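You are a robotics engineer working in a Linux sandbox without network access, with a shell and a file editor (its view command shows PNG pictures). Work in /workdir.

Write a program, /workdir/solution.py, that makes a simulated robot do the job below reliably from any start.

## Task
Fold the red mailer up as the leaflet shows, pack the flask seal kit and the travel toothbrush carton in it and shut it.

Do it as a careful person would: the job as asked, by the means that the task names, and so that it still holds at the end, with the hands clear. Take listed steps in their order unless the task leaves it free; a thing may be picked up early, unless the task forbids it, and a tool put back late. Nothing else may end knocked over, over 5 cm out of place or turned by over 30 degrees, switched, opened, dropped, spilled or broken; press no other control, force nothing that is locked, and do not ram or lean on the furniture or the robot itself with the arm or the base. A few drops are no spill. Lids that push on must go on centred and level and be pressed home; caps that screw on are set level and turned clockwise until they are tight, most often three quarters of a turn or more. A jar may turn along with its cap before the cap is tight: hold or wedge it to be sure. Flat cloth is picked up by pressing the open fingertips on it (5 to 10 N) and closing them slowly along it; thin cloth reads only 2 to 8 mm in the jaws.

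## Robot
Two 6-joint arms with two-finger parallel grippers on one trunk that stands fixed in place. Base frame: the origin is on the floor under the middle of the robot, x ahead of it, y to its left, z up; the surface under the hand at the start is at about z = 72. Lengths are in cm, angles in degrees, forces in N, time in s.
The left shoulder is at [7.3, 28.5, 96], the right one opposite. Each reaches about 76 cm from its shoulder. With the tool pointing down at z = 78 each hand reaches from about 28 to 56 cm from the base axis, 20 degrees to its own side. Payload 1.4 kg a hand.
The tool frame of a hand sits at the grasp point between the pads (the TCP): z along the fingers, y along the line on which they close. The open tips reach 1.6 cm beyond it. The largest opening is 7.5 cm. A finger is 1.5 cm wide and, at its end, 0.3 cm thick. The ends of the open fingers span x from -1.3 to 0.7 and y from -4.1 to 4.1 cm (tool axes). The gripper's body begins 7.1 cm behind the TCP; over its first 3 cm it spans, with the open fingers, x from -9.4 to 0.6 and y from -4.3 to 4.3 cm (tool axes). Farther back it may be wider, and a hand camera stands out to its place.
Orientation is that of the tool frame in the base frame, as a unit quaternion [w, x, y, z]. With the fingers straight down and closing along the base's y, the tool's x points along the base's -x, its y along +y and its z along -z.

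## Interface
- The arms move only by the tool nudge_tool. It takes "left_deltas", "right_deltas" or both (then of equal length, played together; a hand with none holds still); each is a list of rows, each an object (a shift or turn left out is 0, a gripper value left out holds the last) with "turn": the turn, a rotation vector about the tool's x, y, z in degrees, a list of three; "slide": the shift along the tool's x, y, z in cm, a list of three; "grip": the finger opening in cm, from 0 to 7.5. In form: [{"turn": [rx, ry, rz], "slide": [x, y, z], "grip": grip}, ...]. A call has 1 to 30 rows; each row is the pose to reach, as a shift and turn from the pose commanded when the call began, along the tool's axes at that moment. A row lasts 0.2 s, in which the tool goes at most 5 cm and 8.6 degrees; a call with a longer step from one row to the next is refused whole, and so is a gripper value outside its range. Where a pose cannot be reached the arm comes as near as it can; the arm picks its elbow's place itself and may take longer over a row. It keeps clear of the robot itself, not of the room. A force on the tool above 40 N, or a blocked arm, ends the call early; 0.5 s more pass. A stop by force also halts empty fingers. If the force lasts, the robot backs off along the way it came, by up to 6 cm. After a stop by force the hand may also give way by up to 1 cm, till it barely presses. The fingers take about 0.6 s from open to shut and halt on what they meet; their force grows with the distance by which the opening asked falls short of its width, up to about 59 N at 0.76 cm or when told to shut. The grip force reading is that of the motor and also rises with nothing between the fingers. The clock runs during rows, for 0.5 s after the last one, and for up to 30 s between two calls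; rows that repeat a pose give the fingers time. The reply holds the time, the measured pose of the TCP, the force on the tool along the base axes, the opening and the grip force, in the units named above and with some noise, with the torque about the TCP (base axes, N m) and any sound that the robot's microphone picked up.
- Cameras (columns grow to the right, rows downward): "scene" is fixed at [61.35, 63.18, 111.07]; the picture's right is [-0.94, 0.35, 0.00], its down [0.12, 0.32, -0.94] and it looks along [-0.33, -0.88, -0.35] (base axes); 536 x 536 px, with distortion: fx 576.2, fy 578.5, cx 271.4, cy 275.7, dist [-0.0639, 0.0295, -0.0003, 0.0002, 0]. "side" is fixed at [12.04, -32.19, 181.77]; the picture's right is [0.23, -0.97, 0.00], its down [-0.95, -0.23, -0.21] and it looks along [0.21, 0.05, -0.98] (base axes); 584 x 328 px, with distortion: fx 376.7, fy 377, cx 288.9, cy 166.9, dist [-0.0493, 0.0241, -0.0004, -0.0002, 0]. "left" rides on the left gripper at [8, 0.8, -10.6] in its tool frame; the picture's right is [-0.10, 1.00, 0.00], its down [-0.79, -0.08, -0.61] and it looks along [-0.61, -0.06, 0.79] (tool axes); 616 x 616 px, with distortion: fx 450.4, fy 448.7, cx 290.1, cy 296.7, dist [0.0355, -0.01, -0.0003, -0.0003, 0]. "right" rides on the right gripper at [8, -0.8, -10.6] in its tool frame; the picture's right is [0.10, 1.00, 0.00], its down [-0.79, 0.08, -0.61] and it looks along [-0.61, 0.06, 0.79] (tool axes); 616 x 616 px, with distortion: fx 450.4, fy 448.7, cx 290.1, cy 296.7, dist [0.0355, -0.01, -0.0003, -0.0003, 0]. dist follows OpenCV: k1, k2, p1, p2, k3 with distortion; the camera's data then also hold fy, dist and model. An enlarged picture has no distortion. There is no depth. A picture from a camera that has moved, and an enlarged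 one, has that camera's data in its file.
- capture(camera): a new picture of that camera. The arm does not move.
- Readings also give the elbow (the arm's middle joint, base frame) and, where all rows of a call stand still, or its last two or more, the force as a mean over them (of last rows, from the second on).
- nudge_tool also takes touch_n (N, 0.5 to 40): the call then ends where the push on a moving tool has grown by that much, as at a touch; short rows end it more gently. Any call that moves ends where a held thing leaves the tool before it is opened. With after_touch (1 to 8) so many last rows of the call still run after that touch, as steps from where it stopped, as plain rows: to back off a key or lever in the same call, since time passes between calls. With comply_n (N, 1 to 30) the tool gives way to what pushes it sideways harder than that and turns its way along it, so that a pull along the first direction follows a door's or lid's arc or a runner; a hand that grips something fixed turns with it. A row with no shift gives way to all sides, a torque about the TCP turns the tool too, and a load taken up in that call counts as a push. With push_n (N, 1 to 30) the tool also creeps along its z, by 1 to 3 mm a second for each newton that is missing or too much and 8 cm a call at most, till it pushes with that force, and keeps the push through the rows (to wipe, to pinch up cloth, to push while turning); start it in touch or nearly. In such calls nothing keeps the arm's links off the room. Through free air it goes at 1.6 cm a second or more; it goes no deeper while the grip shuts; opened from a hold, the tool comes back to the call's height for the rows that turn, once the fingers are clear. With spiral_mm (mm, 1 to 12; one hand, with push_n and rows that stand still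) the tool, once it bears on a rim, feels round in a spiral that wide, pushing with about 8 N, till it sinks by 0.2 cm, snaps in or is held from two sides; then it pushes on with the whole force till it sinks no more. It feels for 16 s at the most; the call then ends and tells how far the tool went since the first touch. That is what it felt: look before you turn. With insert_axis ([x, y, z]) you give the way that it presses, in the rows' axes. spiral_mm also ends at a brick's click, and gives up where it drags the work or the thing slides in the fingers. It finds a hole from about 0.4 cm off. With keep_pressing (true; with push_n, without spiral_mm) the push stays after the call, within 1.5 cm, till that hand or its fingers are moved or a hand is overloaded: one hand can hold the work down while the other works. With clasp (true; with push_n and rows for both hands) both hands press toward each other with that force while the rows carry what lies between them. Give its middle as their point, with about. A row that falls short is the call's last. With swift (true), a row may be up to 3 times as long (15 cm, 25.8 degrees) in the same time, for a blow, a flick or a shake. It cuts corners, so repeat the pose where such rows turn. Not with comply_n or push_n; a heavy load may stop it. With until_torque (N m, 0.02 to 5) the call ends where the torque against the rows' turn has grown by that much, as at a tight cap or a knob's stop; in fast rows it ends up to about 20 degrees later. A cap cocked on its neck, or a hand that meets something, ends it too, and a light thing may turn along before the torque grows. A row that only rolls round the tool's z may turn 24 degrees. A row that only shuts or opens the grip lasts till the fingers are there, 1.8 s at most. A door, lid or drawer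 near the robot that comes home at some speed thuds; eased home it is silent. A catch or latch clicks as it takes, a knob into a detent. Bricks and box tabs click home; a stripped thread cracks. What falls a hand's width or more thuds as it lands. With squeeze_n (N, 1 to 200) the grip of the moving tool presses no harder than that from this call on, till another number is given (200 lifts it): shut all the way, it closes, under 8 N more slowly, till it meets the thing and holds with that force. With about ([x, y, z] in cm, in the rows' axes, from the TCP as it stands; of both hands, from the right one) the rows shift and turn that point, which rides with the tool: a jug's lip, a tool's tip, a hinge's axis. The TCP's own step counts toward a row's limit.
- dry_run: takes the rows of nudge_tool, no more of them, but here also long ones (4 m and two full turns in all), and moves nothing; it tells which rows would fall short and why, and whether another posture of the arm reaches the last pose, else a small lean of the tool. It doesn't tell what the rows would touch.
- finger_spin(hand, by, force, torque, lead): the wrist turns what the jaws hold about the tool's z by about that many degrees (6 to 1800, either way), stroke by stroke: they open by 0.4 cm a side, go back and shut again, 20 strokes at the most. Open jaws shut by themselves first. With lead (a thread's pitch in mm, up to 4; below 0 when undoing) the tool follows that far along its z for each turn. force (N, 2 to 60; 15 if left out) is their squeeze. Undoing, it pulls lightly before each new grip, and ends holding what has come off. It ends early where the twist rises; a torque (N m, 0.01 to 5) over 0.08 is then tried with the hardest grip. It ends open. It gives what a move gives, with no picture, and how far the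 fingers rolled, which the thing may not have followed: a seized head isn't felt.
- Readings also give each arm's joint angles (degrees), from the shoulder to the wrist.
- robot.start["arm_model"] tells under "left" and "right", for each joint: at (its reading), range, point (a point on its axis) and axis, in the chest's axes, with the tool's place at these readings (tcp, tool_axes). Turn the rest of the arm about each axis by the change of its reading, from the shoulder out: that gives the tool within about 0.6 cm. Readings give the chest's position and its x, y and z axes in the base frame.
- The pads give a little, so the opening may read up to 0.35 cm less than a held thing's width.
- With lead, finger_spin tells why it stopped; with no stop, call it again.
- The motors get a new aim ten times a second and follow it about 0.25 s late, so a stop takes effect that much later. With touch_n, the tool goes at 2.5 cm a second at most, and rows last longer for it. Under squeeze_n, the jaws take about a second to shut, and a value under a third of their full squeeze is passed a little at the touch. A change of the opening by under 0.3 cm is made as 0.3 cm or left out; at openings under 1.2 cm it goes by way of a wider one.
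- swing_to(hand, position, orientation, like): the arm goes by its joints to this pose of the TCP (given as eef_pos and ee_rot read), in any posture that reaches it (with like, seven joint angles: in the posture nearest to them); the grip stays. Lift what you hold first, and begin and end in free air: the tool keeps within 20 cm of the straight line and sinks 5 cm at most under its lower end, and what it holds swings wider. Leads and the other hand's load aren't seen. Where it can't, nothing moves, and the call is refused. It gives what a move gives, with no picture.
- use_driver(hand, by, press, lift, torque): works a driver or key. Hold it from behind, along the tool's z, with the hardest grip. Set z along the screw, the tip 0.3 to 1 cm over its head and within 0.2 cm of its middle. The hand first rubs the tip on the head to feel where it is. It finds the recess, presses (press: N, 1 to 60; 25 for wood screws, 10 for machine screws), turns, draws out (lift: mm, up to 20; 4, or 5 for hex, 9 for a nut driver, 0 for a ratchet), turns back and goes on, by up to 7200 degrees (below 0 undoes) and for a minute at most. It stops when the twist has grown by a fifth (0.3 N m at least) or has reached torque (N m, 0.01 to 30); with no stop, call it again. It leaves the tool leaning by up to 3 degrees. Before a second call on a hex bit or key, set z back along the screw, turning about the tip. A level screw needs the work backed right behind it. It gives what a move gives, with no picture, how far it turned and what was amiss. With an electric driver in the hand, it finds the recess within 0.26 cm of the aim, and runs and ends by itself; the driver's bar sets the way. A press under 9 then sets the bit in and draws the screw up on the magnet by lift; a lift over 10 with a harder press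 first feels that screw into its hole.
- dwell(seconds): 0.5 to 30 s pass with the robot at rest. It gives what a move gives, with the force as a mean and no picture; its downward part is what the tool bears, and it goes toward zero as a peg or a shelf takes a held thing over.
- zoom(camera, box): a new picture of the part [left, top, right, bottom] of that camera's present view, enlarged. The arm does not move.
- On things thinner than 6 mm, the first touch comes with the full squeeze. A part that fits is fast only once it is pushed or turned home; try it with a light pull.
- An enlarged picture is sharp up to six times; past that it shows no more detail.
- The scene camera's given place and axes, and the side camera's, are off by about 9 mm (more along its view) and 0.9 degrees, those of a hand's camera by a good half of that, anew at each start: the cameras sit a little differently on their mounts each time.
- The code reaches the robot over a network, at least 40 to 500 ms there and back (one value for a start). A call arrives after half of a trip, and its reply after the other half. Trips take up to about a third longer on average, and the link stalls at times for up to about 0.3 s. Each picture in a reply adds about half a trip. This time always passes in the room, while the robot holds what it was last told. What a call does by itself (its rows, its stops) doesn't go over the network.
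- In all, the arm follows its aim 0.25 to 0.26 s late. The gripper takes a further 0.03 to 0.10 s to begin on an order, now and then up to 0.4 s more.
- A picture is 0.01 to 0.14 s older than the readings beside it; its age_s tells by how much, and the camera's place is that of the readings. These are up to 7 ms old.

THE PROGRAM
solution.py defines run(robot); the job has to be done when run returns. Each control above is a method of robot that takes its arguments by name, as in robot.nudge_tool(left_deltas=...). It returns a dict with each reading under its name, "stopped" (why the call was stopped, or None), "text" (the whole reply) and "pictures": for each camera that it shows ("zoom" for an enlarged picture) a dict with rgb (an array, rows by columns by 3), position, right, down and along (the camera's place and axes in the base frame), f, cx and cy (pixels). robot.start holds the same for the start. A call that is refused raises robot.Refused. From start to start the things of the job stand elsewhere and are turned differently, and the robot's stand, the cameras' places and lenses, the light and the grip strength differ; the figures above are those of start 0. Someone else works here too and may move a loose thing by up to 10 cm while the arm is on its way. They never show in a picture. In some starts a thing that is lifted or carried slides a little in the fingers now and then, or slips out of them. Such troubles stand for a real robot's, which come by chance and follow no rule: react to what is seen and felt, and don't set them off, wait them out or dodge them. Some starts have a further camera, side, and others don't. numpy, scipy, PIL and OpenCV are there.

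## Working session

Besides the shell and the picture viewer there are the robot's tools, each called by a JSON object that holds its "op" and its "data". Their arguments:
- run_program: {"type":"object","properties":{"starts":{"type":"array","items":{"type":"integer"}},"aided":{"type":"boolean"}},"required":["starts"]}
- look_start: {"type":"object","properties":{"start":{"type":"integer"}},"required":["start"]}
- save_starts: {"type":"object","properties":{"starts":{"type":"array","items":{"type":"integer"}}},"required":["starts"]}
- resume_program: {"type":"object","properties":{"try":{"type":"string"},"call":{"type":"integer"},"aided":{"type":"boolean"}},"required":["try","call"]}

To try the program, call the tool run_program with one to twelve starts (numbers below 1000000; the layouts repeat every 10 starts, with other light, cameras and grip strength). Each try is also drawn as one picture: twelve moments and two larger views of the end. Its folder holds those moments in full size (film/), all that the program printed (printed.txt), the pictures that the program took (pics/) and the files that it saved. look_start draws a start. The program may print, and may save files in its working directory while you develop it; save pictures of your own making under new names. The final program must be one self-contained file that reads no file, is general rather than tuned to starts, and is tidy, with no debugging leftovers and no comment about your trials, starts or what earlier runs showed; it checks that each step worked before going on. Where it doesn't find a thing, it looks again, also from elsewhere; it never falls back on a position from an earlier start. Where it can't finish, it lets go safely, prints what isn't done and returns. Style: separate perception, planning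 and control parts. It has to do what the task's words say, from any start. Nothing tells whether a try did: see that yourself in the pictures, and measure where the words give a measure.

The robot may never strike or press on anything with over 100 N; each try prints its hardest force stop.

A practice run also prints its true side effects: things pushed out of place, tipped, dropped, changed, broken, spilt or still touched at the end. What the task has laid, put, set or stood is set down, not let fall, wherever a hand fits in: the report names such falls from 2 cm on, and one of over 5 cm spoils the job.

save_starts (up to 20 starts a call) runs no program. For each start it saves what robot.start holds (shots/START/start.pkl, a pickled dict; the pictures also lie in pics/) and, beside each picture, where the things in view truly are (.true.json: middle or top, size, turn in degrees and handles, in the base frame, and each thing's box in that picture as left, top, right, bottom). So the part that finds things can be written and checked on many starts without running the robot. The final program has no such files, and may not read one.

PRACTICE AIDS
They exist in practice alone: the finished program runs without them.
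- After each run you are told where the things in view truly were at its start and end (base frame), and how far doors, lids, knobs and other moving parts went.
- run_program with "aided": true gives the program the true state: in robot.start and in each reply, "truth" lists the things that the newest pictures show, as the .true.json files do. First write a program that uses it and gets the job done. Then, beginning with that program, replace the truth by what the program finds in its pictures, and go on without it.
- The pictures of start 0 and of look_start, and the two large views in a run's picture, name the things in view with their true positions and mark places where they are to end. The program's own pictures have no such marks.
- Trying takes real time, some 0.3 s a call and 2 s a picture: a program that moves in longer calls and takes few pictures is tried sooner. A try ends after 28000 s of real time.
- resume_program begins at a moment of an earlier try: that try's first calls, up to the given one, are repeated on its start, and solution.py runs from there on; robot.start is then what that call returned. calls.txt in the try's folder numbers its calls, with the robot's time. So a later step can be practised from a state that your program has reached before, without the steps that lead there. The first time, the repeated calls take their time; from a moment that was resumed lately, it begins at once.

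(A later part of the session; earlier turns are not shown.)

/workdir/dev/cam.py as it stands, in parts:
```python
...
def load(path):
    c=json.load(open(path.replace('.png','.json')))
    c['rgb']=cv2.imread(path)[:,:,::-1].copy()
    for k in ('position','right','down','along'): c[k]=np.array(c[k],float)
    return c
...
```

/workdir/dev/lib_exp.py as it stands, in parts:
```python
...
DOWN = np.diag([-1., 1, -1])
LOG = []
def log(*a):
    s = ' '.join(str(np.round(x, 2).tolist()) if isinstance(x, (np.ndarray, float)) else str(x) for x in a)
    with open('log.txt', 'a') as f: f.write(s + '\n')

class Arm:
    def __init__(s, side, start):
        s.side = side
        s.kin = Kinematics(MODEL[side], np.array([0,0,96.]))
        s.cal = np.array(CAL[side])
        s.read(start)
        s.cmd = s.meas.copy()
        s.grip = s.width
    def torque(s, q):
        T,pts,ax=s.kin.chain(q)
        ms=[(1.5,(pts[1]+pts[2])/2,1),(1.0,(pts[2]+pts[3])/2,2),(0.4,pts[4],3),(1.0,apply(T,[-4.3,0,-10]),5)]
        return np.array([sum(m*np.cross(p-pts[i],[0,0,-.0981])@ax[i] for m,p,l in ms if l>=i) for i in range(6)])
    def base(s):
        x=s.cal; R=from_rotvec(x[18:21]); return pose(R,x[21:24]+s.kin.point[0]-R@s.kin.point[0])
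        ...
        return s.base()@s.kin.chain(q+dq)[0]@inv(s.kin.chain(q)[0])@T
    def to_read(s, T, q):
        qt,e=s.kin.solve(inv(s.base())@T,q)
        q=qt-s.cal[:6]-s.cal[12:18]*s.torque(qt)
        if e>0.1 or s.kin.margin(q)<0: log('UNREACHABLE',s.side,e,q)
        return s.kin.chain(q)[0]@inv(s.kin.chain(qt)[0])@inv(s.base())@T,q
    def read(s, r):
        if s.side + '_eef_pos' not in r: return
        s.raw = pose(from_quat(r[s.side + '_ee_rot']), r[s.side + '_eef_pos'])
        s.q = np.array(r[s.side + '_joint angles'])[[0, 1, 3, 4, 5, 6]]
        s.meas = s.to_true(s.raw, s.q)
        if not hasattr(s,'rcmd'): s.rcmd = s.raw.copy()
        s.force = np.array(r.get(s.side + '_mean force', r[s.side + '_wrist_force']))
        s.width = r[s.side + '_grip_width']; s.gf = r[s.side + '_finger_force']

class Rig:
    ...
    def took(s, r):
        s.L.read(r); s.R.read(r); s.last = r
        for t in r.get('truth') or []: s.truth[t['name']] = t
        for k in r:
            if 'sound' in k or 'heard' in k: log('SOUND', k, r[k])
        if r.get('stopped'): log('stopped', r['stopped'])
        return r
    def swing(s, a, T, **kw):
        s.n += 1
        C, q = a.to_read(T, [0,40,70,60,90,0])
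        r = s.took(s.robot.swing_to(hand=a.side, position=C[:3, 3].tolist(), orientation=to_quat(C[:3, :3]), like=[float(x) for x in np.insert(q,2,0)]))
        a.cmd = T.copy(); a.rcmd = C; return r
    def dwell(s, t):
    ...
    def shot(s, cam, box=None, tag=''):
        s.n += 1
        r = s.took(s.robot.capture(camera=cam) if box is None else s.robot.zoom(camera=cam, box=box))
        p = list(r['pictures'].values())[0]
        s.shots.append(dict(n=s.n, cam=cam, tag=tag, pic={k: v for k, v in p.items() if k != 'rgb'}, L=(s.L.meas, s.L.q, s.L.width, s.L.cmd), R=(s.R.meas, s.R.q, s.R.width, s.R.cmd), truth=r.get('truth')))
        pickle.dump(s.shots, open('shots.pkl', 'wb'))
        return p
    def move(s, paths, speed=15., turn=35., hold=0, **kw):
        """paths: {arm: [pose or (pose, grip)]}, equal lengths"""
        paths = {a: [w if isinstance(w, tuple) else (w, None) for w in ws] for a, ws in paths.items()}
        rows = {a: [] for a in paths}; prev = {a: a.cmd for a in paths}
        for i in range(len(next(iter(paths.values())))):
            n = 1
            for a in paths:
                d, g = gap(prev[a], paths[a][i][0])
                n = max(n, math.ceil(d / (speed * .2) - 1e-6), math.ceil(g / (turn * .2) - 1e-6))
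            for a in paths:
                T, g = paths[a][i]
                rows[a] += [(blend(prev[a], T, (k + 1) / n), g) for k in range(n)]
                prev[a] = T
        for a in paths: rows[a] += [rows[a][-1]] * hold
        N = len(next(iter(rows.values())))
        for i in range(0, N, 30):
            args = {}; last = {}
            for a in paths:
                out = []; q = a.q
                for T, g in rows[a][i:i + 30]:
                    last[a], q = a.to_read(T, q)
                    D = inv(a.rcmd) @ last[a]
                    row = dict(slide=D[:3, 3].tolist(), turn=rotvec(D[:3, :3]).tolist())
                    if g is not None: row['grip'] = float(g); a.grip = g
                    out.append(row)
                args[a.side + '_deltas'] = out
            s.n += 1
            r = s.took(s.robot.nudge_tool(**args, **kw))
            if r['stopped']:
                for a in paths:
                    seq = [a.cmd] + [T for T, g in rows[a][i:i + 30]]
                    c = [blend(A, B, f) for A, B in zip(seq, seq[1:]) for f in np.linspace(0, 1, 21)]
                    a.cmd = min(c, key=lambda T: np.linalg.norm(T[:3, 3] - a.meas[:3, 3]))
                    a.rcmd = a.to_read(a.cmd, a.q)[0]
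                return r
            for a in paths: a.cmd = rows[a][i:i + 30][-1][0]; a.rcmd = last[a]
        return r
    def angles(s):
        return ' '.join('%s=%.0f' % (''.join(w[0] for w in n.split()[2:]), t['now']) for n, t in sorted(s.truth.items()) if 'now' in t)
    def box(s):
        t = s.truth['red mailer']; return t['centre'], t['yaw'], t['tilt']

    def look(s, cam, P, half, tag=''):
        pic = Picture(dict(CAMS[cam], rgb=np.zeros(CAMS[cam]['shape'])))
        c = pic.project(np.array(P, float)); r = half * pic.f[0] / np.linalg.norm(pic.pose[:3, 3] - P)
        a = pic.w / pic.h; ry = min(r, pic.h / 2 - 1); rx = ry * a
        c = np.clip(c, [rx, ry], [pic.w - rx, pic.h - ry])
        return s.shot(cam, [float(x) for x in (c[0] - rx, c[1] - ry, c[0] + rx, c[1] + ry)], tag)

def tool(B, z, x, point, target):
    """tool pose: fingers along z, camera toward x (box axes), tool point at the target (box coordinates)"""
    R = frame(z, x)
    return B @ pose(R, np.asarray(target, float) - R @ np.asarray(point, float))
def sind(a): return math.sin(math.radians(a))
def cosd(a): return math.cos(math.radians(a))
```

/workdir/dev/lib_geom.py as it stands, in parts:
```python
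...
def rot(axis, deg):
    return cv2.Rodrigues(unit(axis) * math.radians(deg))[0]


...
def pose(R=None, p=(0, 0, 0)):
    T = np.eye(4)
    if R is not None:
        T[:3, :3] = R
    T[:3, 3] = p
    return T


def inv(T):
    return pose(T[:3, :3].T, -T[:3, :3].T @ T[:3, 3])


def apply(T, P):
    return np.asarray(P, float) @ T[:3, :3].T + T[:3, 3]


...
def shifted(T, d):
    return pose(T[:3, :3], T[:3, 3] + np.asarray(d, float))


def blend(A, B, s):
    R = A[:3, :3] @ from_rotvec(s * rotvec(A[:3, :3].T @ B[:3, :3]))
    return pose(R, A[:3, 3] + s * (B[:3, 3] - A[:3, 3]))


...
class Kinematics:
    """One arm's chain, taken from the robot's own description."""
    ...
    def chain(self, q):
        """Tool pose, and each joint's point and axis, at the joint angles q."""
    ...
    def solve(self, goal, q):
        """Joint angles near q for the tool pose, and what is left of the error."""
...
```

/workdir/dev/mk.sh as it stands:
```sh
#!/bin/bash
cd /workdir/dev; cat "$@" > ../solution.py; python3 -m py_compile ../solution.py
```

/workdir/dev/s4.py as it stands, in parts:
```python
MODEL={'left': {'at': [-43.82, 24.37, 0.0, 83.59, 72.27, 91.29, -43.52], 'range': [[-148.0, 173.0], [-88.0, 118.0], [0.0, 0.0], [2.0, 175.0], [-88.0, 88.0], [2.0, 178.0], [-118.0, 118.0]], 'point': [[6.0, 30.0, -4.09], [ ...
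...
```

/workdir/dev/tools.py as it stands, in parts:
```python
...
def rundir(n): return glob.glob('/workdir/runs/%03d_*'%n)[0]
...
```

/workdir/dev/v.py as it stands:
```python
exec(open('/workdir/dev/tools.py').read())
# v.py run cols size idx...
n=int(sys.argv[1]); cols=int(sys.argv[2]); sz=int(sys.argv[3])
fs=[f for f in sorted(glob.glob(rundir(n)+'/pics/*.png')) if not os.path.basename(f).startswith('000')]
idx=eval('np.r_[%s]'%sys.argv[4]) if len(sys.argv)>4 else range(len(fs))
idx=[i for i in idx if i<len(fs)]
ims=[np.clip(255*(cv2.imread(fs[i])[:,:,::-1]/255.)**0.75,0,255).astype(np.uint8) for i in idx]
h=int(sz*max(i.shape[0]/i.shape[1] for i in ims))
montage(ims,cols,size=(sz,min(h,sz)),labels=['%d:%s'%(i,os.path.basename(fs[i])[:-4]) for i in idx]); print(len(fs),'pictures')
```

View /tmp/a.png

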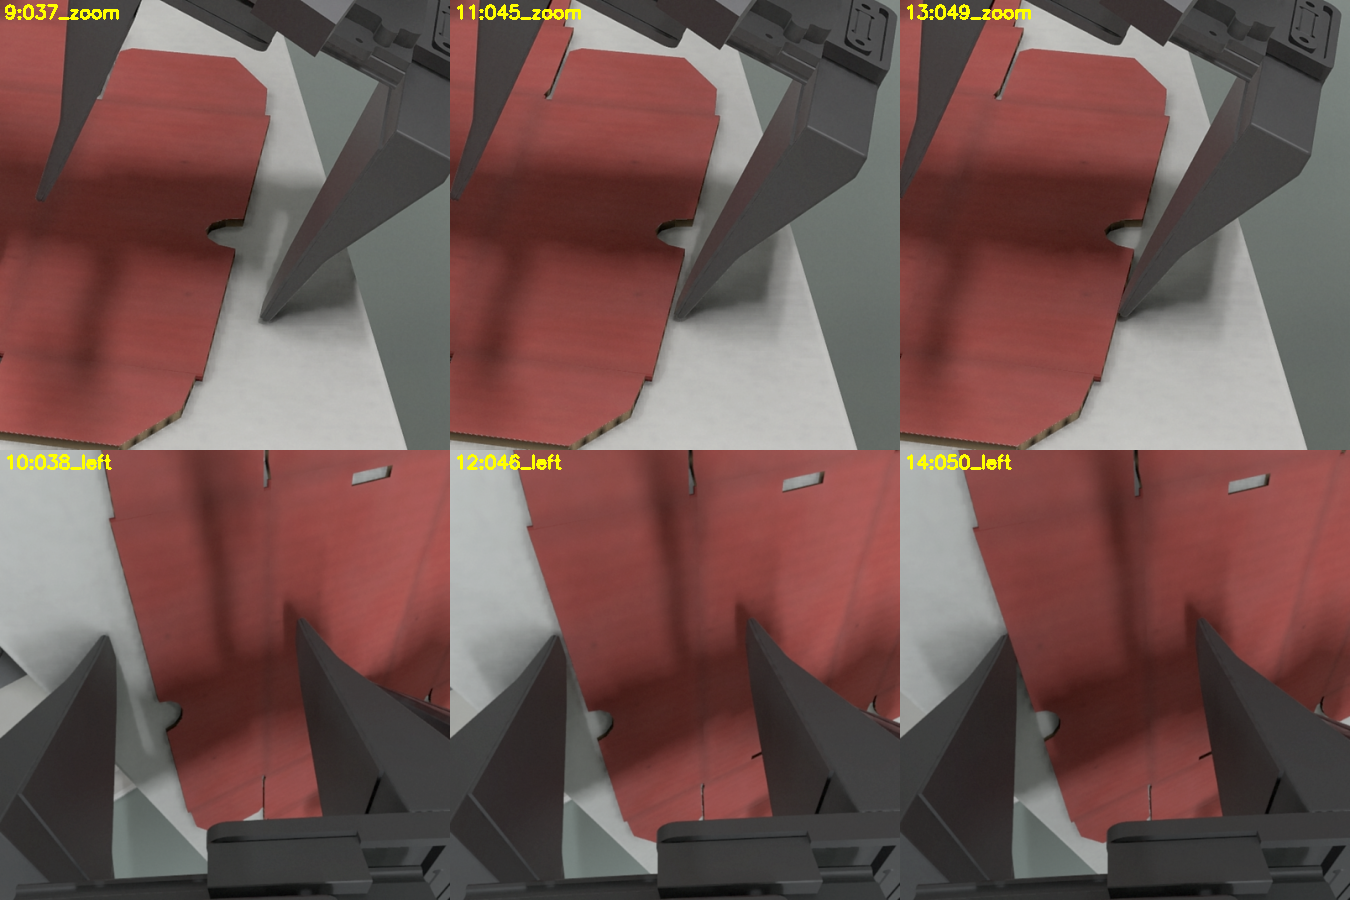

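```bash
cd /workdir; python3 - <<'E'
s=open('dev/lib_exp.py').read()
s=s.replace('''    def to_read(s, T, q):
        qt,e=s.kin.solve(inv(s.base())@T,q)
        q=qt-s.cal[:6]-s.cal[12:18]*s.torque(qt)
''','''    def to_read(s, T, q, F=None):
        qt,e=s.kin.solve(inv(s.base())@T,q)
        q=qt-s.cal[:6]-s.cal[12:18]*s.torque(qt)
        if F is not None:
            _,pts,ax=s.kin.chain(qt)
            q=q+np.degrees((np.cross(ax,apply(T,s.point)-pts)@F)/100/KP)
        s.qc=q
''')
s=s.replace("        s.grip = s.width\n","        s.grip = s.width; s.F=np.zeros(3); s.point=np.array([0,0,1.6])\n",1)
s=s.replace("a.cmd = T.copy(); a.rcmd = C;","a.cmd = T.copy(); a.rcmd = C; a.F=np.zeros(3);")
s=s.replace('''paths = {a: [w if isinstance(w, tuple) else (w, None) for w in ws] for a, ws in paths.items()}''','''paths = {a: [(w + (None, None))[:3] if isinstance(w, tuple) else (w, None, None) for w in ws] for a, ws in paths.items()}
        pf = {a: a.F for a in paths}''')
s=s.replace('''                n = max(n,''','''                if paths[a][i][2] is not None: n = max(n, math.ceil(np.linalg.norm(paths[a][i][2] - pf[a]) / 2.0))
                n = max(n,''')
s=s.replace('''                T, g = paths[a][i]
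                rows[a] += [(blend(prev[a], T, (k + 1) / n), g) for k in range(n)]
                prev[a] = T''','''                T, g, F = paths[a][i]
                F = pf[a] if F is None else np.asarray(F, float)
                rows[a] += [(blend(prev[a], T, (k + 1) / n), g, pf[a] + (F - pf[a]) * (k + 1) / n) for k in range(n)]
                prev[a] = T; pf[a] = F''')
s=s.replace('''for T, g in rows[a][i:i + 30]:
                    last[a], q = a.to_read(T, q)''','''for T, g, F in rows[a][i:i + 30]:
                    last[a], q = a.to_read(T, q, F)''')
s=s.replace("[T for T, g in rows","[T for T, g, F in rows")
s=s.replace("a.rcmd = last[a]\n","a.rcmd = last[a]; a.F = rows[a][i:i + 30][-1][2]\n")
s=s.replace("        s.width = r[","        s.moment=np.array(r[s.side+'_moment']); s.f1=np.array(r[s.side + '_wrist_force'])\n        s.width = r[")
s=s.replace("LOG = []","KP=np.array([80,80,80,20,20,20.])\nID=[]")
s=s.replace("        if r.get('stopped'): log","""        for a in (s.L,s.R):
            if hasattr(a,'qc') and a.side+'_moment' in r: ID.append((a.side,a.qc,a.q,a.raw,a.f1,a.moment))
        pickle.dump(ID,open('id.pkl','wb'))
        if r.get('stopped'): log""")
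open('dev/lib_exp.py','w').write(s)
E
cat > dev/e2.py <<'E'
def run(robot):
    g=Rig(robot); L,R=g.L,g.R
    B=pose(rot([0,0,1],-102.4),[45.6,6.1,72])
    bf=lambda *f: B[:3,:3]@np.array(f,float)
    hold=lambda w: tool(B,[-.45,.25,-1],[1,-.5,0],[0,0,1.6],[4,2,w])
    g.swing(R,hold(8)); g.move({R:[(hold(2),0),hold(.55)]},hold=3)
    for F in ((0,0,-4),(0,0,-8),(0,0,-12),(4,0,-12),(-4,0,-12),(0,4,-12),(0,-4,-12),(0,0,-10)):
        g.move({R:[(hold(.55),None,bf(*F))]},hold=3)
        log('hold',F,apply(inv(B)@R.meas,[0,0,1.6]),R.force@B[:3,:3])
    th=30
    tip=L.point=np.array([0,-3.75,1.6])
    def lift(v,w,th=th): return tool(B,[0,sind(th),-cosd(th)],[-1,0,0],tip,[-5,v,w])
    g.swing(L,lift(-12.5,5)); g.move({L:[(lift(-12.5,2),7.5),(lift(-12.2,.1),None,bf(0,0,-1.5))]},hold=3)
    C=apply(B,[-5,-10,2])
    for f in (0,3,6):
        g.move({L:[(lift(-11.3,.1),None,bf(0,f,-1))]},hold=3)
        log('in',f,apply(inv(B)@L.meas,tip),L.force@B[:3,:3])
    g.look('scene',C,7); g.shot('left'); log(g.angles(),g.box())
    for a,f in ((4,5),(8,5),(12,4),(20,3),(30,2),(45,1)):
        g.move({L:[(lift(-5.15-6.1*cosd(a),.1+6.1*sind(a)),None,bf(0,f*cosd(a),-f*sind(a)))]},hold=3)
        g.look('scene',C,7); g.shot('left')
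        log('up',a,apply(inv(B)@L.meas,tip),L.force@B[:3,:3],g.angles(),g.box())
E
dev/mk.sh lib_geom.py lib_box.py s4.py lib_exp.py e2.py
```

```text
(no output)
```

{"op": "run_program", "data": {"starts": [4], "aided": true}}

```text
start 4: the program ran to its end; ended at 34 s after 35 calls; force stops 0; side effects: spares mailer is still touched; picture: runs/006_start4/film.png
truly, at the start (base frame, cm): red mailer middle [45.6, 6.1, 72.1], turned -102.0 degrees; flask seal kit middle [56.2, 40.2, 72.9], turned -168.0 degrees; red mailer inside top [46.0, 6.0, 72.3], turned -102.0 degrees; travel toothbrush carton middle [52.6, -21.5, 72.9], turned -156.0 degrees; red mailer right inner wall middle [41.3, -13.3, 72.1], turned to -0.0 degrees (shut 90.0, open 0.0); red mailer right wall top middle [42.0, -10.0, 72.1], turned to -0.0 degrees (shut 90.0, open 0.0); red mailer left inner wall middle [49.9, 25.5, 72.1], turned to -0.0 degrees (shut 90.0, open 0.0)
truly, at the end (base frame, cm): red mailer middle [45.6, 6.1, 72.1], turned -102.0 degrees; flask seal kit middle [56.2, 40.2, 72.9], turned -168.0 degrees; red mailer inside top [46.0, 6.0, 72.3], turned -102.0 degrees; travel toothbrush carton middle [52.6, -21.5, 72.9], turned -156.0 degrees; red mailer back wall middle [53.7, 4.3, 72.1], turned to 0.0 degrees (shut 90.0, open 0.0); red mailer front wall middle [37.5, 7.9, 72.1], turned to 0.0 degrees (shut 90.0, open 0.0); red mailer right outer wall middle [42.8, -6.6, 72.1], turned to 0.0 degrees (shut 90.0, open 0.0); red mailer right back ear middle [51.0, -7.1, 72.1], turned to 0.0 degrees (shut 90.0, open 0.0); red mailer left front ear middle [40.2, 19.4, 72.2], turned to -0.0 degrees (shut 90.0, open 0.0); red mailer right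 wall top middle [42.0, -10.0, 72.1], turned to -0.0 degrees (shut 90.0, open 0.0); red mailer right front ear middle [35.1, -3.6, 72.1], turned to 0.0 degrees (shut 90.0, open 0.0); red mailer left outer wall middle [48.4, 18.8, 72.1], turned to -0.0 degrees (shut 90.0, open 0.0); red mailer left wall top middle [49.1, 22.2, 72.1], turned to -0.0 degrees (shut 90.0, open 0.0); red mailer lid middle [61.7, 2.6, 72.1], turned to -0.0 degrees (shut 90.0, open 0.0); red mailer right inner wall middle [41.3, -13.3, 72.1], turned to -0.0 degrees (shut 90.0, open 0.0); red mailer right lid wing middle [59.3, -8.2, 72.1], turned to 0.0 degrees (shut 90.0, open 0.0)
truly, parts that move: red mailer right inner wall turns from 90 (shut) to 0 (open) degrees: -0 at the start, -0 to -0 on the way, -0 at the end; red mailer right wall top turns from 90 (shut) to 0 (open) degrees: -0 at the start, -0 to -0 on the way, -0 at the end; red mailer left inner wall turns from 90 (shut) to 0 (open) degrees: -0 at the start, -0 to -0 on the way, -0 at the end; red mailer back wall turns from 90 (shut) to 0 (open) degrees: -0 at the start, -0 to -0 on the way, 0 at the end; red mailer right outer wall turns from 90 (shut) to 0 (open) degrees: -0 at the start, -0 to -0 on the way, 0 at the end; red mailer right back ear turns from 90 (shut) to 0 (open) degrees: 0 at the start, 0 to 0 on the way, 0 at the end; red mailer front wall turns from 90 (shut) to 0 (open) degrees: 0 at the start, 0 to 0 on the way, 0 at the end; red mailer right front ear turns from 90 (shut) to 0 (open) degrees: -0 at the start, -0 to -0 on the way, 0 at the end
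```

```bash
cd /workdir; cat runs/006_start4/log.txt | cut -c1-80; cat > dev/a3.py <<'E'
exec(open('/workdir/dev/tools.py').read()); exec(open('/workdir/dev/s4.py').read())
ID=pickle.load(open(rundir(int(sys.argv[1]))+'/id.pkl','rb'))
for side in ('left','right'):
    K=Kinematics(MODEL[side],np.array([0,0,96.])); X=[];Y=[]
    for s,qc,q,T,F,M in ID:
        if s!=side: continue
        _,pts,ax=K.chain(q); Y.append(-(np.cross(ax,T[:3,3]-pts)@F/100+ax@M)); X.append(np.radians(qc-q))
    X=np.array(X);Y=np.array(Y)
    print(side,[ '%.1f(%.2f)'%((X[:,i]@Y[:,i])/(X[:,i]@X[:,i]),np.corrcoef(X[:,i],Y[:,i])[0,1]) for i in range(6)])
E
python3 dev/a3.py 6;  python3 dev/v.py 6 4 400 0,2,4,6,1,3,5,7
```

```text
hold (0, 0, -4) [3.96, 1.9, 0.56] [0.44, -0.38, 4.36]
hold (0, 0, -8) [3.99, 1.83, 0.42] [2.61, -2.22, 9.03]
hold (0, 0, -12) [4.04, 1.8, 0.3] [-0.68, 0.16, 13.19]
hold (4, 0, -12) [4.21, 1.86, 0.25] [-2.97, -0.67, 13.84]
hold (-4, 0, -12) [3.79, 1.61, 0.38] [4.79, -2.03, 11.93]
hold (0, 4, -12) [4.17, 1.99, 0.34] [-0.17, -3.0, 10.74]
hold (0, -4, -12) [3.8, 1.46, 0.27] [-0.44, 3.25, 13.5]
hold (0, 0, -10) [3.99, 1.78, 0.37] [0.68, -0.76, 9.63]
in 0 [-5.07, -12.51, 0.06] [0.93, -7.55, 8.01]
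in 3 [-4.46, -9.79, 1.05] [0.76, -0.14, 1.4]
in 6 [-4.2, -8.5, 1.65] [-0.17, -0.87, 0.38]
bw=0 fw=0 lbe=0 lfe=-0 liw=-0 low=-0 lwt=-0 l=-0 rbe=0 rfe=0 riw=-0 rlw=0 row=0 
up 4 [-4.24, -8.75, 1.67] [0.53, 1.41, -2.83] bw=0 fw=0 lbe=0 lfe=-0 liw=-0 low=
up 8 [-4.33, -8.81, 2.06] [0.5, 0.63, -2.75] bw=0 fw=0 lbe=0 lfe=-0 liw=-0 low=-
up 12 [-4.63, -9.37, 2.08] [0.15, -0.28, -2.39] bw=0 fw=0 lbe=0 lfe=-0 liw=-0 lo
up 20 [-4.78, -9.65, 2.63] [0.16, 0.37, -1.5] bw=0 fw=0 lbe=0 lfe=-0 liw=-0 low=
up 30 [-4.93, -9.93, 3.16] [0.18, -0.3, -2.17] bw=0 fw=0 lbe=0 lfe=-0 liw=-0 low
up 45 [-4.97, -9.44, 4.15] [0.76, 0.66, -2.14] bw=0 fw=0 lbe=0 lfe=-0 liw=-0 low
left ['85.1(0.69)', '59.2(0.89)', '83.0(0.63)', '19.0(0.87)', '-4.3(-0.29)', '14.9(0.70)']
right ['74.1(0.82)', '81.2(0.99)', '77.4(0.94)', '13.7(0.92)', '12.2(0.84)', '16.3(0.67)']
14 pictures
```

View /tmp/a.png

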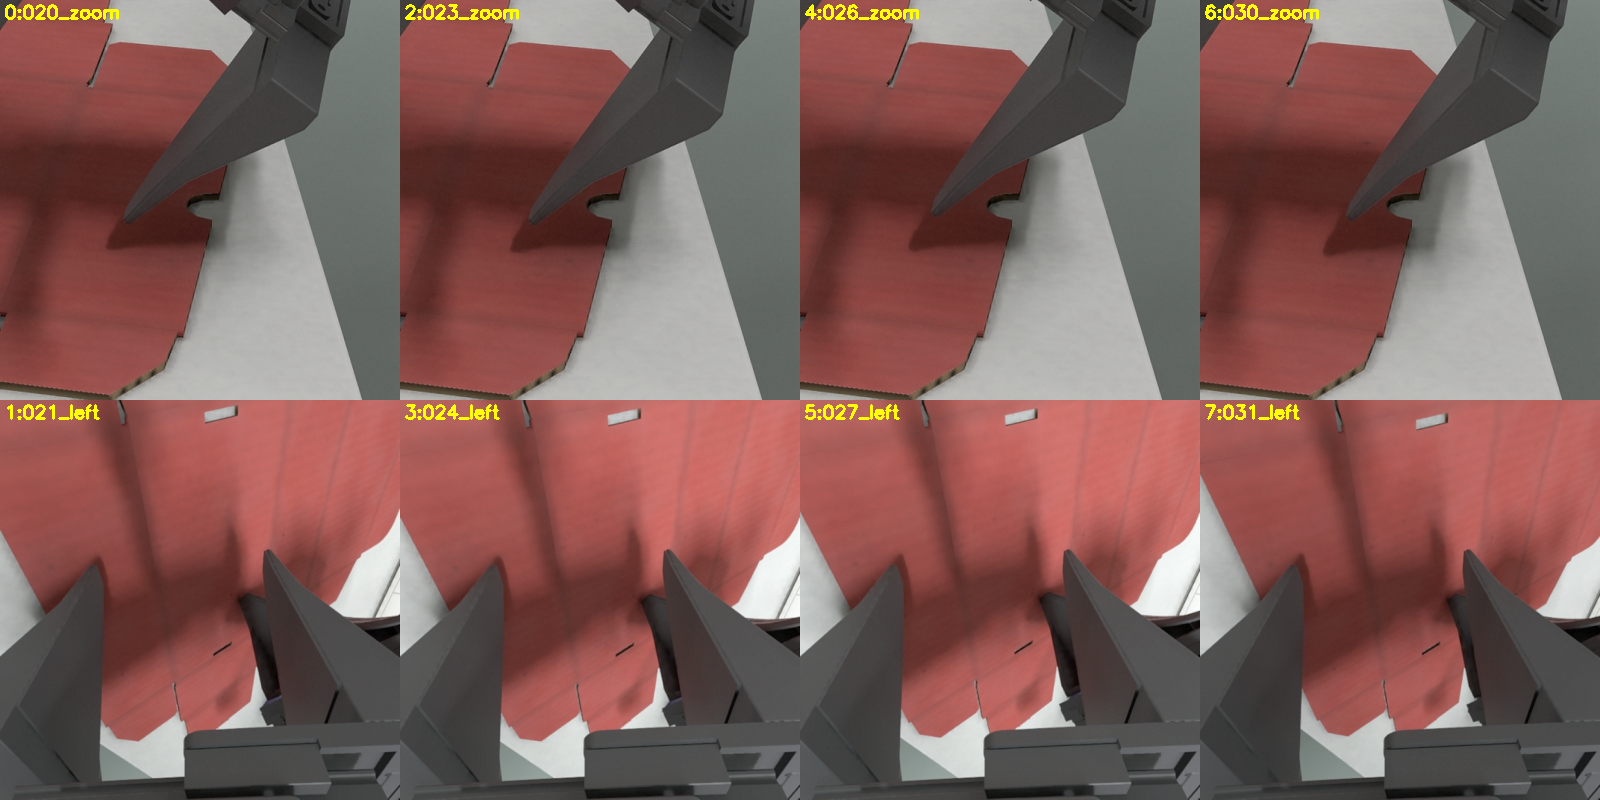

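```bash
cd /workdir; sed -i 's/KP=np.array(\[80,80,80,20,20,20.\])/KP=np.array([80,80,80,13,12,13.])/' dev/lib_exp.py
python3 - <<'E'
s=open('/workdir/dev/lib_exp.py').read()
s=s.replace('''    def angles(s):''','''    def settle(s, a, T, tol=0.08, n=3):
        C = T.copy()
        s.move({a: [C]}, hold=2)
        for _ in range(n):
            e = apply(T, a.point) - apply(a.meas, a.point)
            if np.linalg.norm(e) < tol: break
            C = shifted(C, 0.8 * e); s.move({a: [C]}, hold=1)
        return C
    def angles(s):''')
open('/workdir/dev/lib_exp.py','w').write(s)
E
cat > dev/e2.py <<'E'
def run(robot):
    g=Rig(robot); L,R=g.L,g.R
    B=pose(rot([0,0,1],-102.4),[45.6,6.1,72])
    bf=lambda *f: B[:3,:3]@np.array(f,float)
    hold=lambda w: tool(B,[-.45,.25,-1],[1,-.5,0],[0,0,1.6],[5,1,w])
    g.swing(R,hold(8)); g.move({R:[(hold(2),0),hold(.55),(hold(.4),0,bf(0,0,-10))]},hold=3)
    th=12
    tip=L.point=np.array([0,-3.75,1.6])
    def lift(v,w,th=th): return tool(B,[0,sind(th),-cosd(th)],[-1,0,0],tip,[-5,v,w])
    st=lambda *a: log(*a,apply(inv(B)@L.meas,tip),L.force@B[:3,:3],g.angles().split()[1],g.box())
    g.swing(L,lift(-11.8,5)); g.move({L:[(lift(-11.8,2),7.5),lift(-11.8,.8)]},hold=2); st('above')
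    g.move({L:[(lift(-11.8,.05),None,bf(0,0,-3))]},hold=2); st('down')
    C=apply(B,[-5,-10,2])
    g.look('scene',C,5)
    for f in (2,4,6):
        g.move({L:[(lift(-11.45,.05),None,bf(0,f,-3))]},hold=2); st('in',f)
    g.look('scene',C,5)
    for a,f in ((0,5),(4,5),(8,5),(12,4),(20,3),(30,2),(45,1)):
        g.move({L:[(lift(-5.15-6.3*cosd(a),.05+6.3*sind(a),th+a*.7),None,bf(0,f*cosd(a),-f*sind(a)))]},hold=2)
        g.look('scene',C,6); st('up',a)
E
dev/mk.sh lib_geom.py lib_box.py s4.py lib_exp.py e2.py
```

```text
(no output)
```

{"op": "run_program", "data": {"starts": [4], "aided": true}}

```text
start 4: the program ran to its end; ended at 19 s after 24 calls; force stops 0; side effects: spares mailer is still touched; picture: runs/007_start4/film.png
truly, at the start (base frame, cm): red mailer middle [45.6, 6.1, 72.1], turned -102.0 degrees; flask seal kit middle [56.2, 40.2, 72.9], turned -168.0 degrees; red mailer inside top [46.0, 6.0, 72.3], turned -102.0 degrees; travel toothbrush carton middle [52.6, -21.5, 72.9], turned -156.0 degrees; red mailer right inner wall middle [41.3, -13.3, 72.1], turned to -0.0 degrees (shut 90.0, open 0.0); red mailer right wall top middle [42.0, -10.0, 72.1], turned to -0.0 degrees (shut 90.0, open 0.0); red mailer left inner wall middle [49.9, 25.5, 72.1], turned to -0.0 degrees (shut 90.0, open 0.0)
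truly, at the end (base frame, cm): red mailer middle [45.6, 6.1, 72.1], turned -102.0 degrees; flask seal kit middle [56.2, 40.2, 72.9], turned -168.0 degrees; red mailer inside top [46.0, 6.0, 72.3], turned -102.0 degrees; travel toothbrush carton middle [52.6, -21.5, 72.9], turned -156.0 degrees; red mailer right outer wall middle [42.8, -6.6, 72.1], turned to 0.0 degrees (shut 90.0, open 0.0); red mailer back wall middle [53.7, 4.3, 72.1], turned to 0.0 degrees (shut 90.0, open 0.0); red mailer right back ear middle [51.0, -7.1, 72.1], turned to 0.0 degrees (shut 90.0, open 0.0); red mailer front wall middle [37.5, 7.9, 72.1], turned to 0.0 degrees (shut 90.0, open 0.0); red mailer right front ear middle [35.1, -3.6, 72.1], turned to 0.0 degrees (shut 90.0, open 0.0); red mailer right wall top middle [42.0, -10.0, 72.1], turned to -0.0 degrees (shut 90.0, open 0.0); red mailer left front ear middle [40.2, 19.4, 72.2], turned to -0.0 degrees (shut 90.0, open 0.0); red mailer right inner wall middle [41.3, -13.3, 72.1], turned to -0.0 degrees (shut 90.0, open 0.0); red mailer right lid wing middle [59.3, -8.2, 72.1], turned to 0.0 degrees (shut 90.0, open 0.0); red mailer lid middle [61.7, 2.6, 72.1], turned to -0.0 degrees (shut 90.0, open 0.0); red mailer left outer wall middle [48.4, 18.8, 72.1], turned to -0.0 degrees (shut 90.0, open 0.0); red mailer left back ear middle [56.1, 15.8, 72.1], turned to 0.0 degrees (shut 90.0, open 0.0)
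truly, parts that move: red mailer right inner wall turns from 90 (shut) to 0 (open) degrees: -0 at the start, -0 to -0 on the way, -0 at the end; red mailer right wall top turns from 90 (shut) to 0 (open) degrees: -0 at the start, -0 to -0 on the way, -0 at the end; red mailer left inner wall turns from 90 (shut) to 0 (open) degrees: -0 at the start, -0 to -0 on the way, -0 at the end; red mailer right outer wall turns from 90 (shut) to 0 (open) degrees: -0 at the start, -0 to -0 on the way, 0 at the end; red mailer back wall turns from 90 (shut) to 0 (open) degrees: -0 at the start, -0 to -0 on the way, 0 at the end; red mailer right back ear turns from 90 (shut) to 0 (open) degrees: 0 at the start, 0 to 0 on the way, 0 at the end; red mailer front wall turns from 90 (shut) to 0 (open) degrees: 0 at the start, 0 to 0 on the way, 0 at the end; red mailer right front ear turns from 90 (shut) to 0 (open) degrees: -0 at the start, -0 to -0 on the way, 0 at the end
```

```bash
cd /workdir; cat runs/007_start4/log.txt | cut -c1-120; python3 dev/a3.py 7;  python3 dev/v.py 7 5 320
```

```text
above [-4.94, -11.84, 3.96] [-1.44, -4.62, 2.0] fw=0 ([45.6, 6.1, 72.1], -102.0, 0)
down [-5.0, -11.81, 3.83] [-1.64, -4.66, 2.7] fw=0 ([45.6, 6.1, 72.1], -102.0, 0)
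in 2 [-4.93, -11.83, 3.85] [0.24, -0.15, 0.6] fw=0 ([45.6, 6.1, 72.1], -102.0, 0)
in 4 [-4.93, -11.83, 3.85] [-0.47, -0.21, 1.3] fw=0 ([45.6, 6.1, 72.1], -102.0, 0)
in 6 [-4.93, -11.83, 3.85] [-0.45, -0.3, 0.1] fw=0 ([45.6, 6.1, 72.1], -102.0, 0)
up 0 [-5.07, -12.27, 3.84] [-0.65, -0.72, -1.3] fw=0 ([45.6, 6.1, 72.1], -102.0, 0)
up 4 [-5.1, -12.31, 4.36] [0.76, 3.59, -1.36] fw=0 ([45.6, 6.1, 72.1], -102.0, 0)
up 8 [-5.16, -12.34, 4.82] [-0.72, 0.97, 0.6] fw=0 ([45.6, 6.1, 72.1], -102.0, 0)
up 12 [-5.26, -13.03, 5.04] [0.8, 3.17, -1.75] fw=0 ([45.6, 6.1, 72.1], -102.0, 0)
up 20 [-5.37, -13.69, 5.7] [1.48, 4.02, -1.11] fw=0 ([45.6, 6.1, 72.1], -102.0, 0)
up 30 [-5.48, -13.97, 6.5] [1.43, 4.05, -2.09] fw=0 ([45.6, 6.1, 72.1], -102.0, 0)
up 45 [-5.6, -13.47, 7.35] [0.98, 3.57, -1.77] fw=0 ([45.6, 6.1, 72.1], -102.0, 0)
left ['3.7(0.04)', '0.3(0.08)', '-9.1(-0.19)', '-0.3(-0.25)', '2.0(0.28)', '-2.7(-0.67)']
right ['-50.9(-0.30)', '72.8(0.95)', '66.9(-0.00)', '7.6(-0.89)', '7.0(0.37)', '-34.7(-0.85)']
9 pictures
```

View /tmp/a.png

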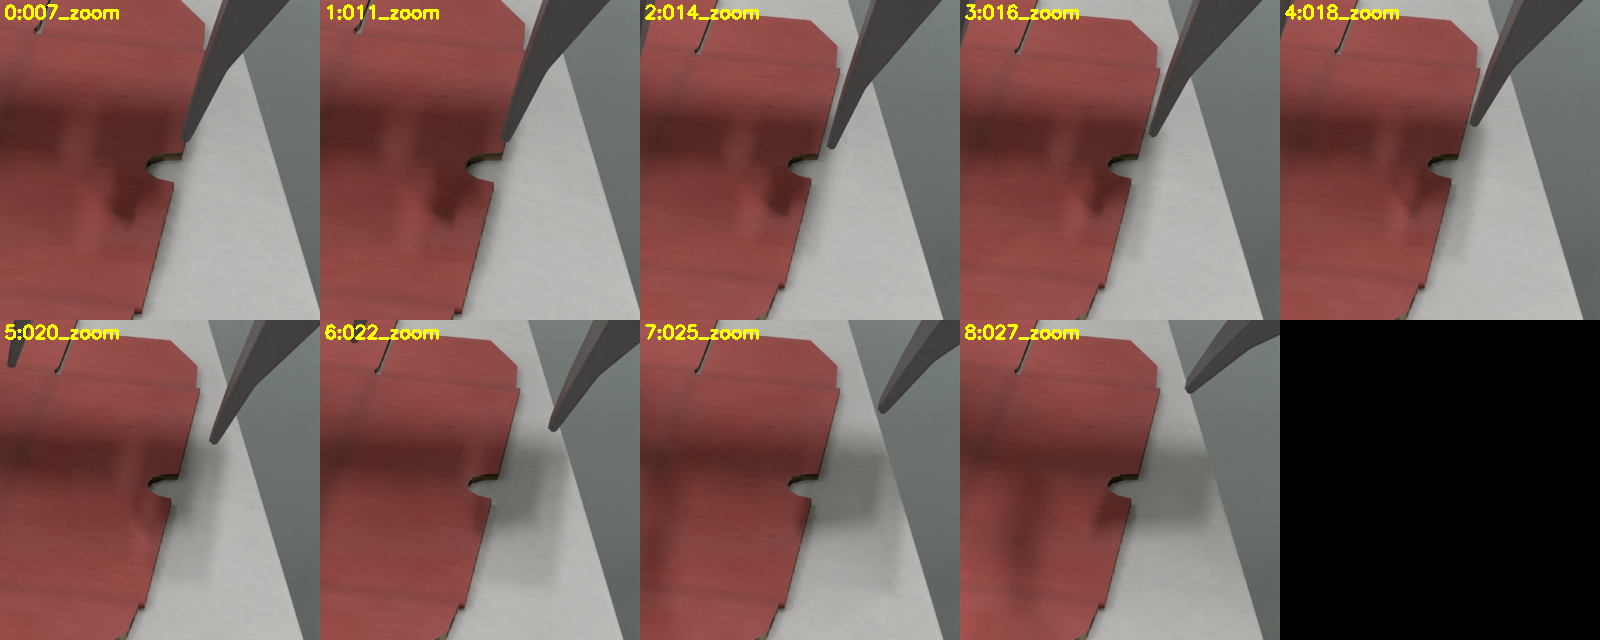

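```bash
cd /workdir; python3 - <<'E'
s=open('/workdir/dev/lib_exp.py').read()
s=s.replace('''        for k in r:
            if 'sound' in k or 'heard' in k: log('SOUND', k, r[k])
        if r.get('stopped'): log('stopped', r['stopped'])''','XX')
s=s.replace('''        for k in r:
            if 'sound' in k or 'heard' in k: log('SOUND', k, r[k])
''','''        for l in r['text'].split('\\n'):
            if not l.startswith(('t:','left_','right_','chest','taken')) and 'joints allow' not in l and 'times; it has' not in l: log('>>', l)
''')
open('/workdir/dev/lib_exp.py','w').write(s)
E
sed -i 's/^    g.look(.scene.,C,5)$/    g.look("scene",C+[4,0,10],22); g.look("side",C+[4,0,10],22); return/' dev/e2.py
dev/mk.sh lib_geom.py lib_box.py s4.py lib_exp.py e2.py
```

```text
(no output)
```

{"op": "run_program", "data": {"starts": [4]}}

```text
start 4: the program crashed; ended at 7 s after 4 calls; force stops 0; side effects: spares mailer is still touched; picture: runs/008_start4/film.png
truly, at the start (base frame, cm): red mailer middle [45.6, 6.1, 72.1], turned -102.0 degrees; flask seal kit middle [56.2, 40.2, 72.9], turned -168.0 degrees; red mailer inside top [46.0, 6.0, 72.3], turned -102.0 degrees; travel toothbrush carton middle [52.6, -21.5, 72.9], turned -156.0 degrees; red mailer right inner wall middle [41.3, -13.3, 72.1], turned to -0.0 degrees (shut 90.0, open 0.0); red mailer right wall top middle [42.0, -10.0, 72.1], turned to -0.0 degrees (shut 90.0, open 0.0); red mailer left inner wall middle [49.9, 25.5, 72.1], turned to -0.0 degrees (shut 90.0, open 0.0)
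truly, at the end (base frame, cm): red mailer middle [45.6, 6.1, 72.1], turned -102.0 degrees; flask seal kit middle [56.2, 40.2, 72.9], turned -168.0 degrees; red mailer inside top [46.0, 6.0, 72.3], turned -102.0 degrees; travel toothbrush carton middle [52.6, -21.5, 72.9], turned -156.0 degrees; red mailer right outer wall middle [42.8, -6.6, 72.1], turned to 0.0 degrees (shut 90.0, open 0.0); red mailer front wall middle [37.5, 7.9, 72.1], turned to 0.0 degrees (shut 90.0, open 0.0); red mailer left front ear middle [40.2, 19.4, 72.2], turned to -0.0 degrees (shut 90.0, open 0.0); red mailer back wall middle [53.7, 4.3, 72.1], turned to 0.0 degrees (shut 90.0, open 0.0); red mailer right back ear middle [51.0, -7.1, 72.1], turned to 0.0 degrees (shut 90.0, open 0.0); red mailer right front ear middle [35.1, -3.6, 72.1], turned to 0.0 degrees (shut 90.0, open 0.0); red mailer right wall top middle [42.0, -10.0, 72.1], turned to -0.0 degrees (shut 90.0, open 0.0); red mailer left outer wall middle [48.4, 18.8, 72.1], turned to -0.0 degrees (shut 90.0, open 0.0); red mailer right inner wall middle [41.3, -13.3, 72.1], turned to -0.0 degrees (shut 90.0, open 0.0); red mailer left wall top middle [49.1, 22.2, 72.1], turned to -0.0 degrees (shut 90.0, open 0.0); red mailer right lid wing middle [59.3, -8.2, 72.1], turned to 0.0 degrees (shut 90.0, open 0.0); red mailer lid middle [61.7, 2.6, 72.1], turned to -0.0 degrees (shut 90.0, open 0.0)
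truly, parts that move: red mailer right inner wall turns from 90 (shut) to 0 (open) degrees: -0 at the start, -0 to -0 on the way, -0 at the end; red mailer right wall top turns from 90 (shut) to 0 (open) degrees: -0 at the start, -0 to -0 on the way, -0 at the end; red mailer left inner wall turns from 90 (shut) to 0 (open) degrees: -0 at the start, -0 to -0 on the way, -0 at the end; red mailer right outer wall turns from 90 (shut) to 0 (open) degrees: -0 at the start, -0 to -0 on the way, 0 at the end; red mailer back wall turns from 90 (shut) to 0 (open) degrees: -0 at the start, -0 to -0 on the way, 0 at the end; red mailer right back ear turns from 90 (shut) to 0 (open) degrees: 0 at the start, 0 to 0 on the way, 0 at the end; red mailer front wall turns from 90 (shut) to 0 (open) degrees: 0 at the start, 0 to 0 on the way, 0 at the end; red mailer right front ear turns from 90 (shut) to 0 (open) degrees: -0 at the start, -0 to -0 on the way, 0 at the end
Traceback (most recent call last):
  File "solution.py", line 376, in run
    g.swing(L,lift(-11.8,5)); g.move({L:[(lift(-11.8,2),7.5),lift(-11.8,.8)]},hold=2); st('above')
                                                                                       ~~^^^^^^^^^
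  File "solution.py", line 375, in <lambda>
    st=lambda *a: log(*a,apply(inv(B)@L.meas,tip),L.force@B[:3,:3],g.angles().split()[1],g.box())
                                                                   ~~~~~~~~~~~~~~~~~~^^^
IndexError: list index out of range
```

```bash
cd /workdir; cat runs/008_start4/log.txt | cut -c1-420; tail -3 runs/008_start4/printed.txt
```

```text
>> left hand out of reach, approached as far as the arm can: row 1 (row 1: the arm would meet the other arm; short by 1.7 cm and 0.0 degrees)
    st=lambda *a: log(*a,apply(inv(B)@L.meas,tip),L.force@B[:3,:3],g.angles().split()[1],g.box())
                                                                   ~~~~~~~~~~~~~~~~~~^^^
IndexError: list index out of range
```

```bash
cd /workdir; cat > dev/e2.py <<'E'
def run(robot):
    g=Rig(robot); L,R=g.L,g.R
    B=pose(rot([0,0,1],-102.4),[45.6,6.1,72])
    bf=lambda *f: B[:3,:3]@np.array(f,float)
    hold=lambda w: tool(B,[-.8,.25,-1],[0,1,0],[0,0,1.6],[6,0,w])
    g.swing(R,hold(8)); g.move({R:[(hold(2),0),hold(.55),(hold(.4),0,bf(0,0,-10))]},hold=3)
    log('hold',R.q,apply(inv(B)@R.meas,[0,0,1.6]),R.force@B[:3,:3])
    th=12
    tip=L.point=np.array([0,3.75,1.6])
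    def lift(v,w,th=th): return tool(B,[0,sind(th),-cosd(th)],[1,0,0],tip,[-7,v,w])
    st=lambda *a: log(*a,apply(inv(B)@L.meas,tip),L.force@B[:3,:3],g.truth.get('red mailer front wall',{}).get('now'),g.box())
    g.swing(L,lift(-11.8,5)); g.move({L:[(lift(-11.8,2),7.5),lift(-11.8,.8)]},hold=2); st('above',L.q)
    g.move({L:[(lift(-11.8,.05),None,bf(0,0,-3))]},hold=2); st('down')
    C=apply(B,[-7,-10,2])
    g.look('scene',C,5); g.look("scene",C+[4,0,10],22)
    for f in (2,4,6):
        g.move({L:[(lift(-11.45,.05),None,bf(0,f,-3))]},hold=2); st('in',f)
    g.look('scene',C,5)
    for a,f in ((0,5),(4,5),(8,5),(12,4),(20,3),(30,2),(45,1)):
        g.move({L:[(lift(-5.15-6.3*cosd(a),.05+6.3*sind(a),th+a*.7),None,bf(0,f*cosd(a),-f*sind(a)))]},hold=2)
        g.look('scene',C,6); st('up',a)
E
dev/mk.sh lib_geom.py lib_box.py s4.py lib_exp.py e2.py
```

```text
(no output)
```

{"op": "run_program", "data": {"starts": [4], "aided": true}}

```text
start 4: the program ran to its end; ended at 21 s after 25 calls; force stops 0; side effects: spares mailer is still touched; picture: runs/009_start4/film.png
truly, at the start (base frame, cm): red mailer middle [45.6, 6.1, 72.1], turned -102.0 degrees; flask seal kit middle [56.2, 40.2, 72.9], turned -168.0 degrees; red mailer inside top [46.0, 6.0, 72.3], turned -102.0 degrees; travel toothbrush carton middle [52.6, -21.5, 72.9], turned -156.0 degrees; red mailer right inner wall middle [41.3, -13.3, 72.1], turned to -0.0 degrees (shut 90.0, open 0.0); red mailer right wall top middle [42.0, -10.0, 72.1], turned to -0.0 degrees (shut 90.0, open 0.0); red mailer left inner wall middle [49.9, 25.5, 72.1], turned to -0.0 degrees (shut 90.0, open 0.0)
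truly, at the end (base frame, cm): red mailer middle [46.5, 5.7, 72.1], turned -108.0 degrees; flask seal kit middle [56.2, 40.2, 72.9], turned -168.0 degrees; red mailer inside top [46.9, 5.6, 72.3], turned -108.0 degrees; travel toothbrush carton middle [52.6, -21.5, 72.9], turned -156.0 degrees; red mailer right outer wall middle [42.5, -6.6, 72.2], turned to 0.0 degrees (shut 90.0, open 0.0); red mailer right front ear middle [35.1, -2.9, 72.2], turned to 0.0 degrees (shut 90.0, open 0.0); red mailer right wall top middle [41.4, -10.0, 72.2], turned to -0.0 degrees (shut 90.0, open 0.0); red mailer left front ear middle [42.4, 19.4, 72.2], turned to 0.0 degrees (shut 90.0, open 0.0); red mailer right back ear middle [50.6, -8.0, 72.2], turned to 0.0 degrees (shut 90.0, open 0.0); red mailer front wall middle [38.7, 8.3, 72.2], turned to 0.0 degrees (shut 90.0, open 0.0); red mailer back wall middle [54.4, 3.1, 72.2], turned to 0.0 degrees (shut 90.0, open 0.0); red mailer right inner wall middle [40.3, -13.2, 72.2], turned to -0.0 degrees (shut 90.0, open 0.0); red mailer left outer wall middle [50.6, 18.1, 72.2], turned to 0.0 degrees (shut 90.0, open 0.0); red mailer left wall top middle [51.6, 21.4, 72.2], turned to -0.0 degrees (shut 90.0, open 0.0); red mailer right lid wing middle [58.7, -9.9, 72.2], turned to 0.0 degrees (shut 90.0, open 0.0); red mailer left inner wall middle [52.7, 24.6, 72.2], turned to 0.0 degrees (shut 90.0, open 0.0)
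truly, parts that move: red mailer right inner wall turns from 90 (shut) to 0 (open) degrees: -0 at the start, -0 to -0 on the way, -0 at the end; red mailer right wall top turns from 90 (shut) to 0 (open) degrees: -0 at the start, -0 to -0 on the way, -0 at the end; red mailer left inner wall turns from 90 (shut) to 0 (open) degrees: -0 at the start, -0 to -0 on the way, 0 at the end; red mailer right outer wall turns from 90 (shut) to 0 (open) degrees: -0 at the start, -0 to -0 on the way, 0 at the end; red mailer right front ear turns from 90 (shut) to 0 (open) degrees: -0 at the start, -0 to -0 on the way, 0 at the end; red mailer right back ear turns from 90 (shut) to 0 (open) degrees: 0 at the start, 0 to 0 on the way, 0 at the end; red mailer front wall turns from 90 (shut) to 0 (open) degrees: 0 at the start, 0 to 0.1 on the way, 0 at the end; red mailer back wall turns from 90 (shut) to 0 (open) degrees: -0 at the start, -0 to -0 on the way, 0 at the end
```

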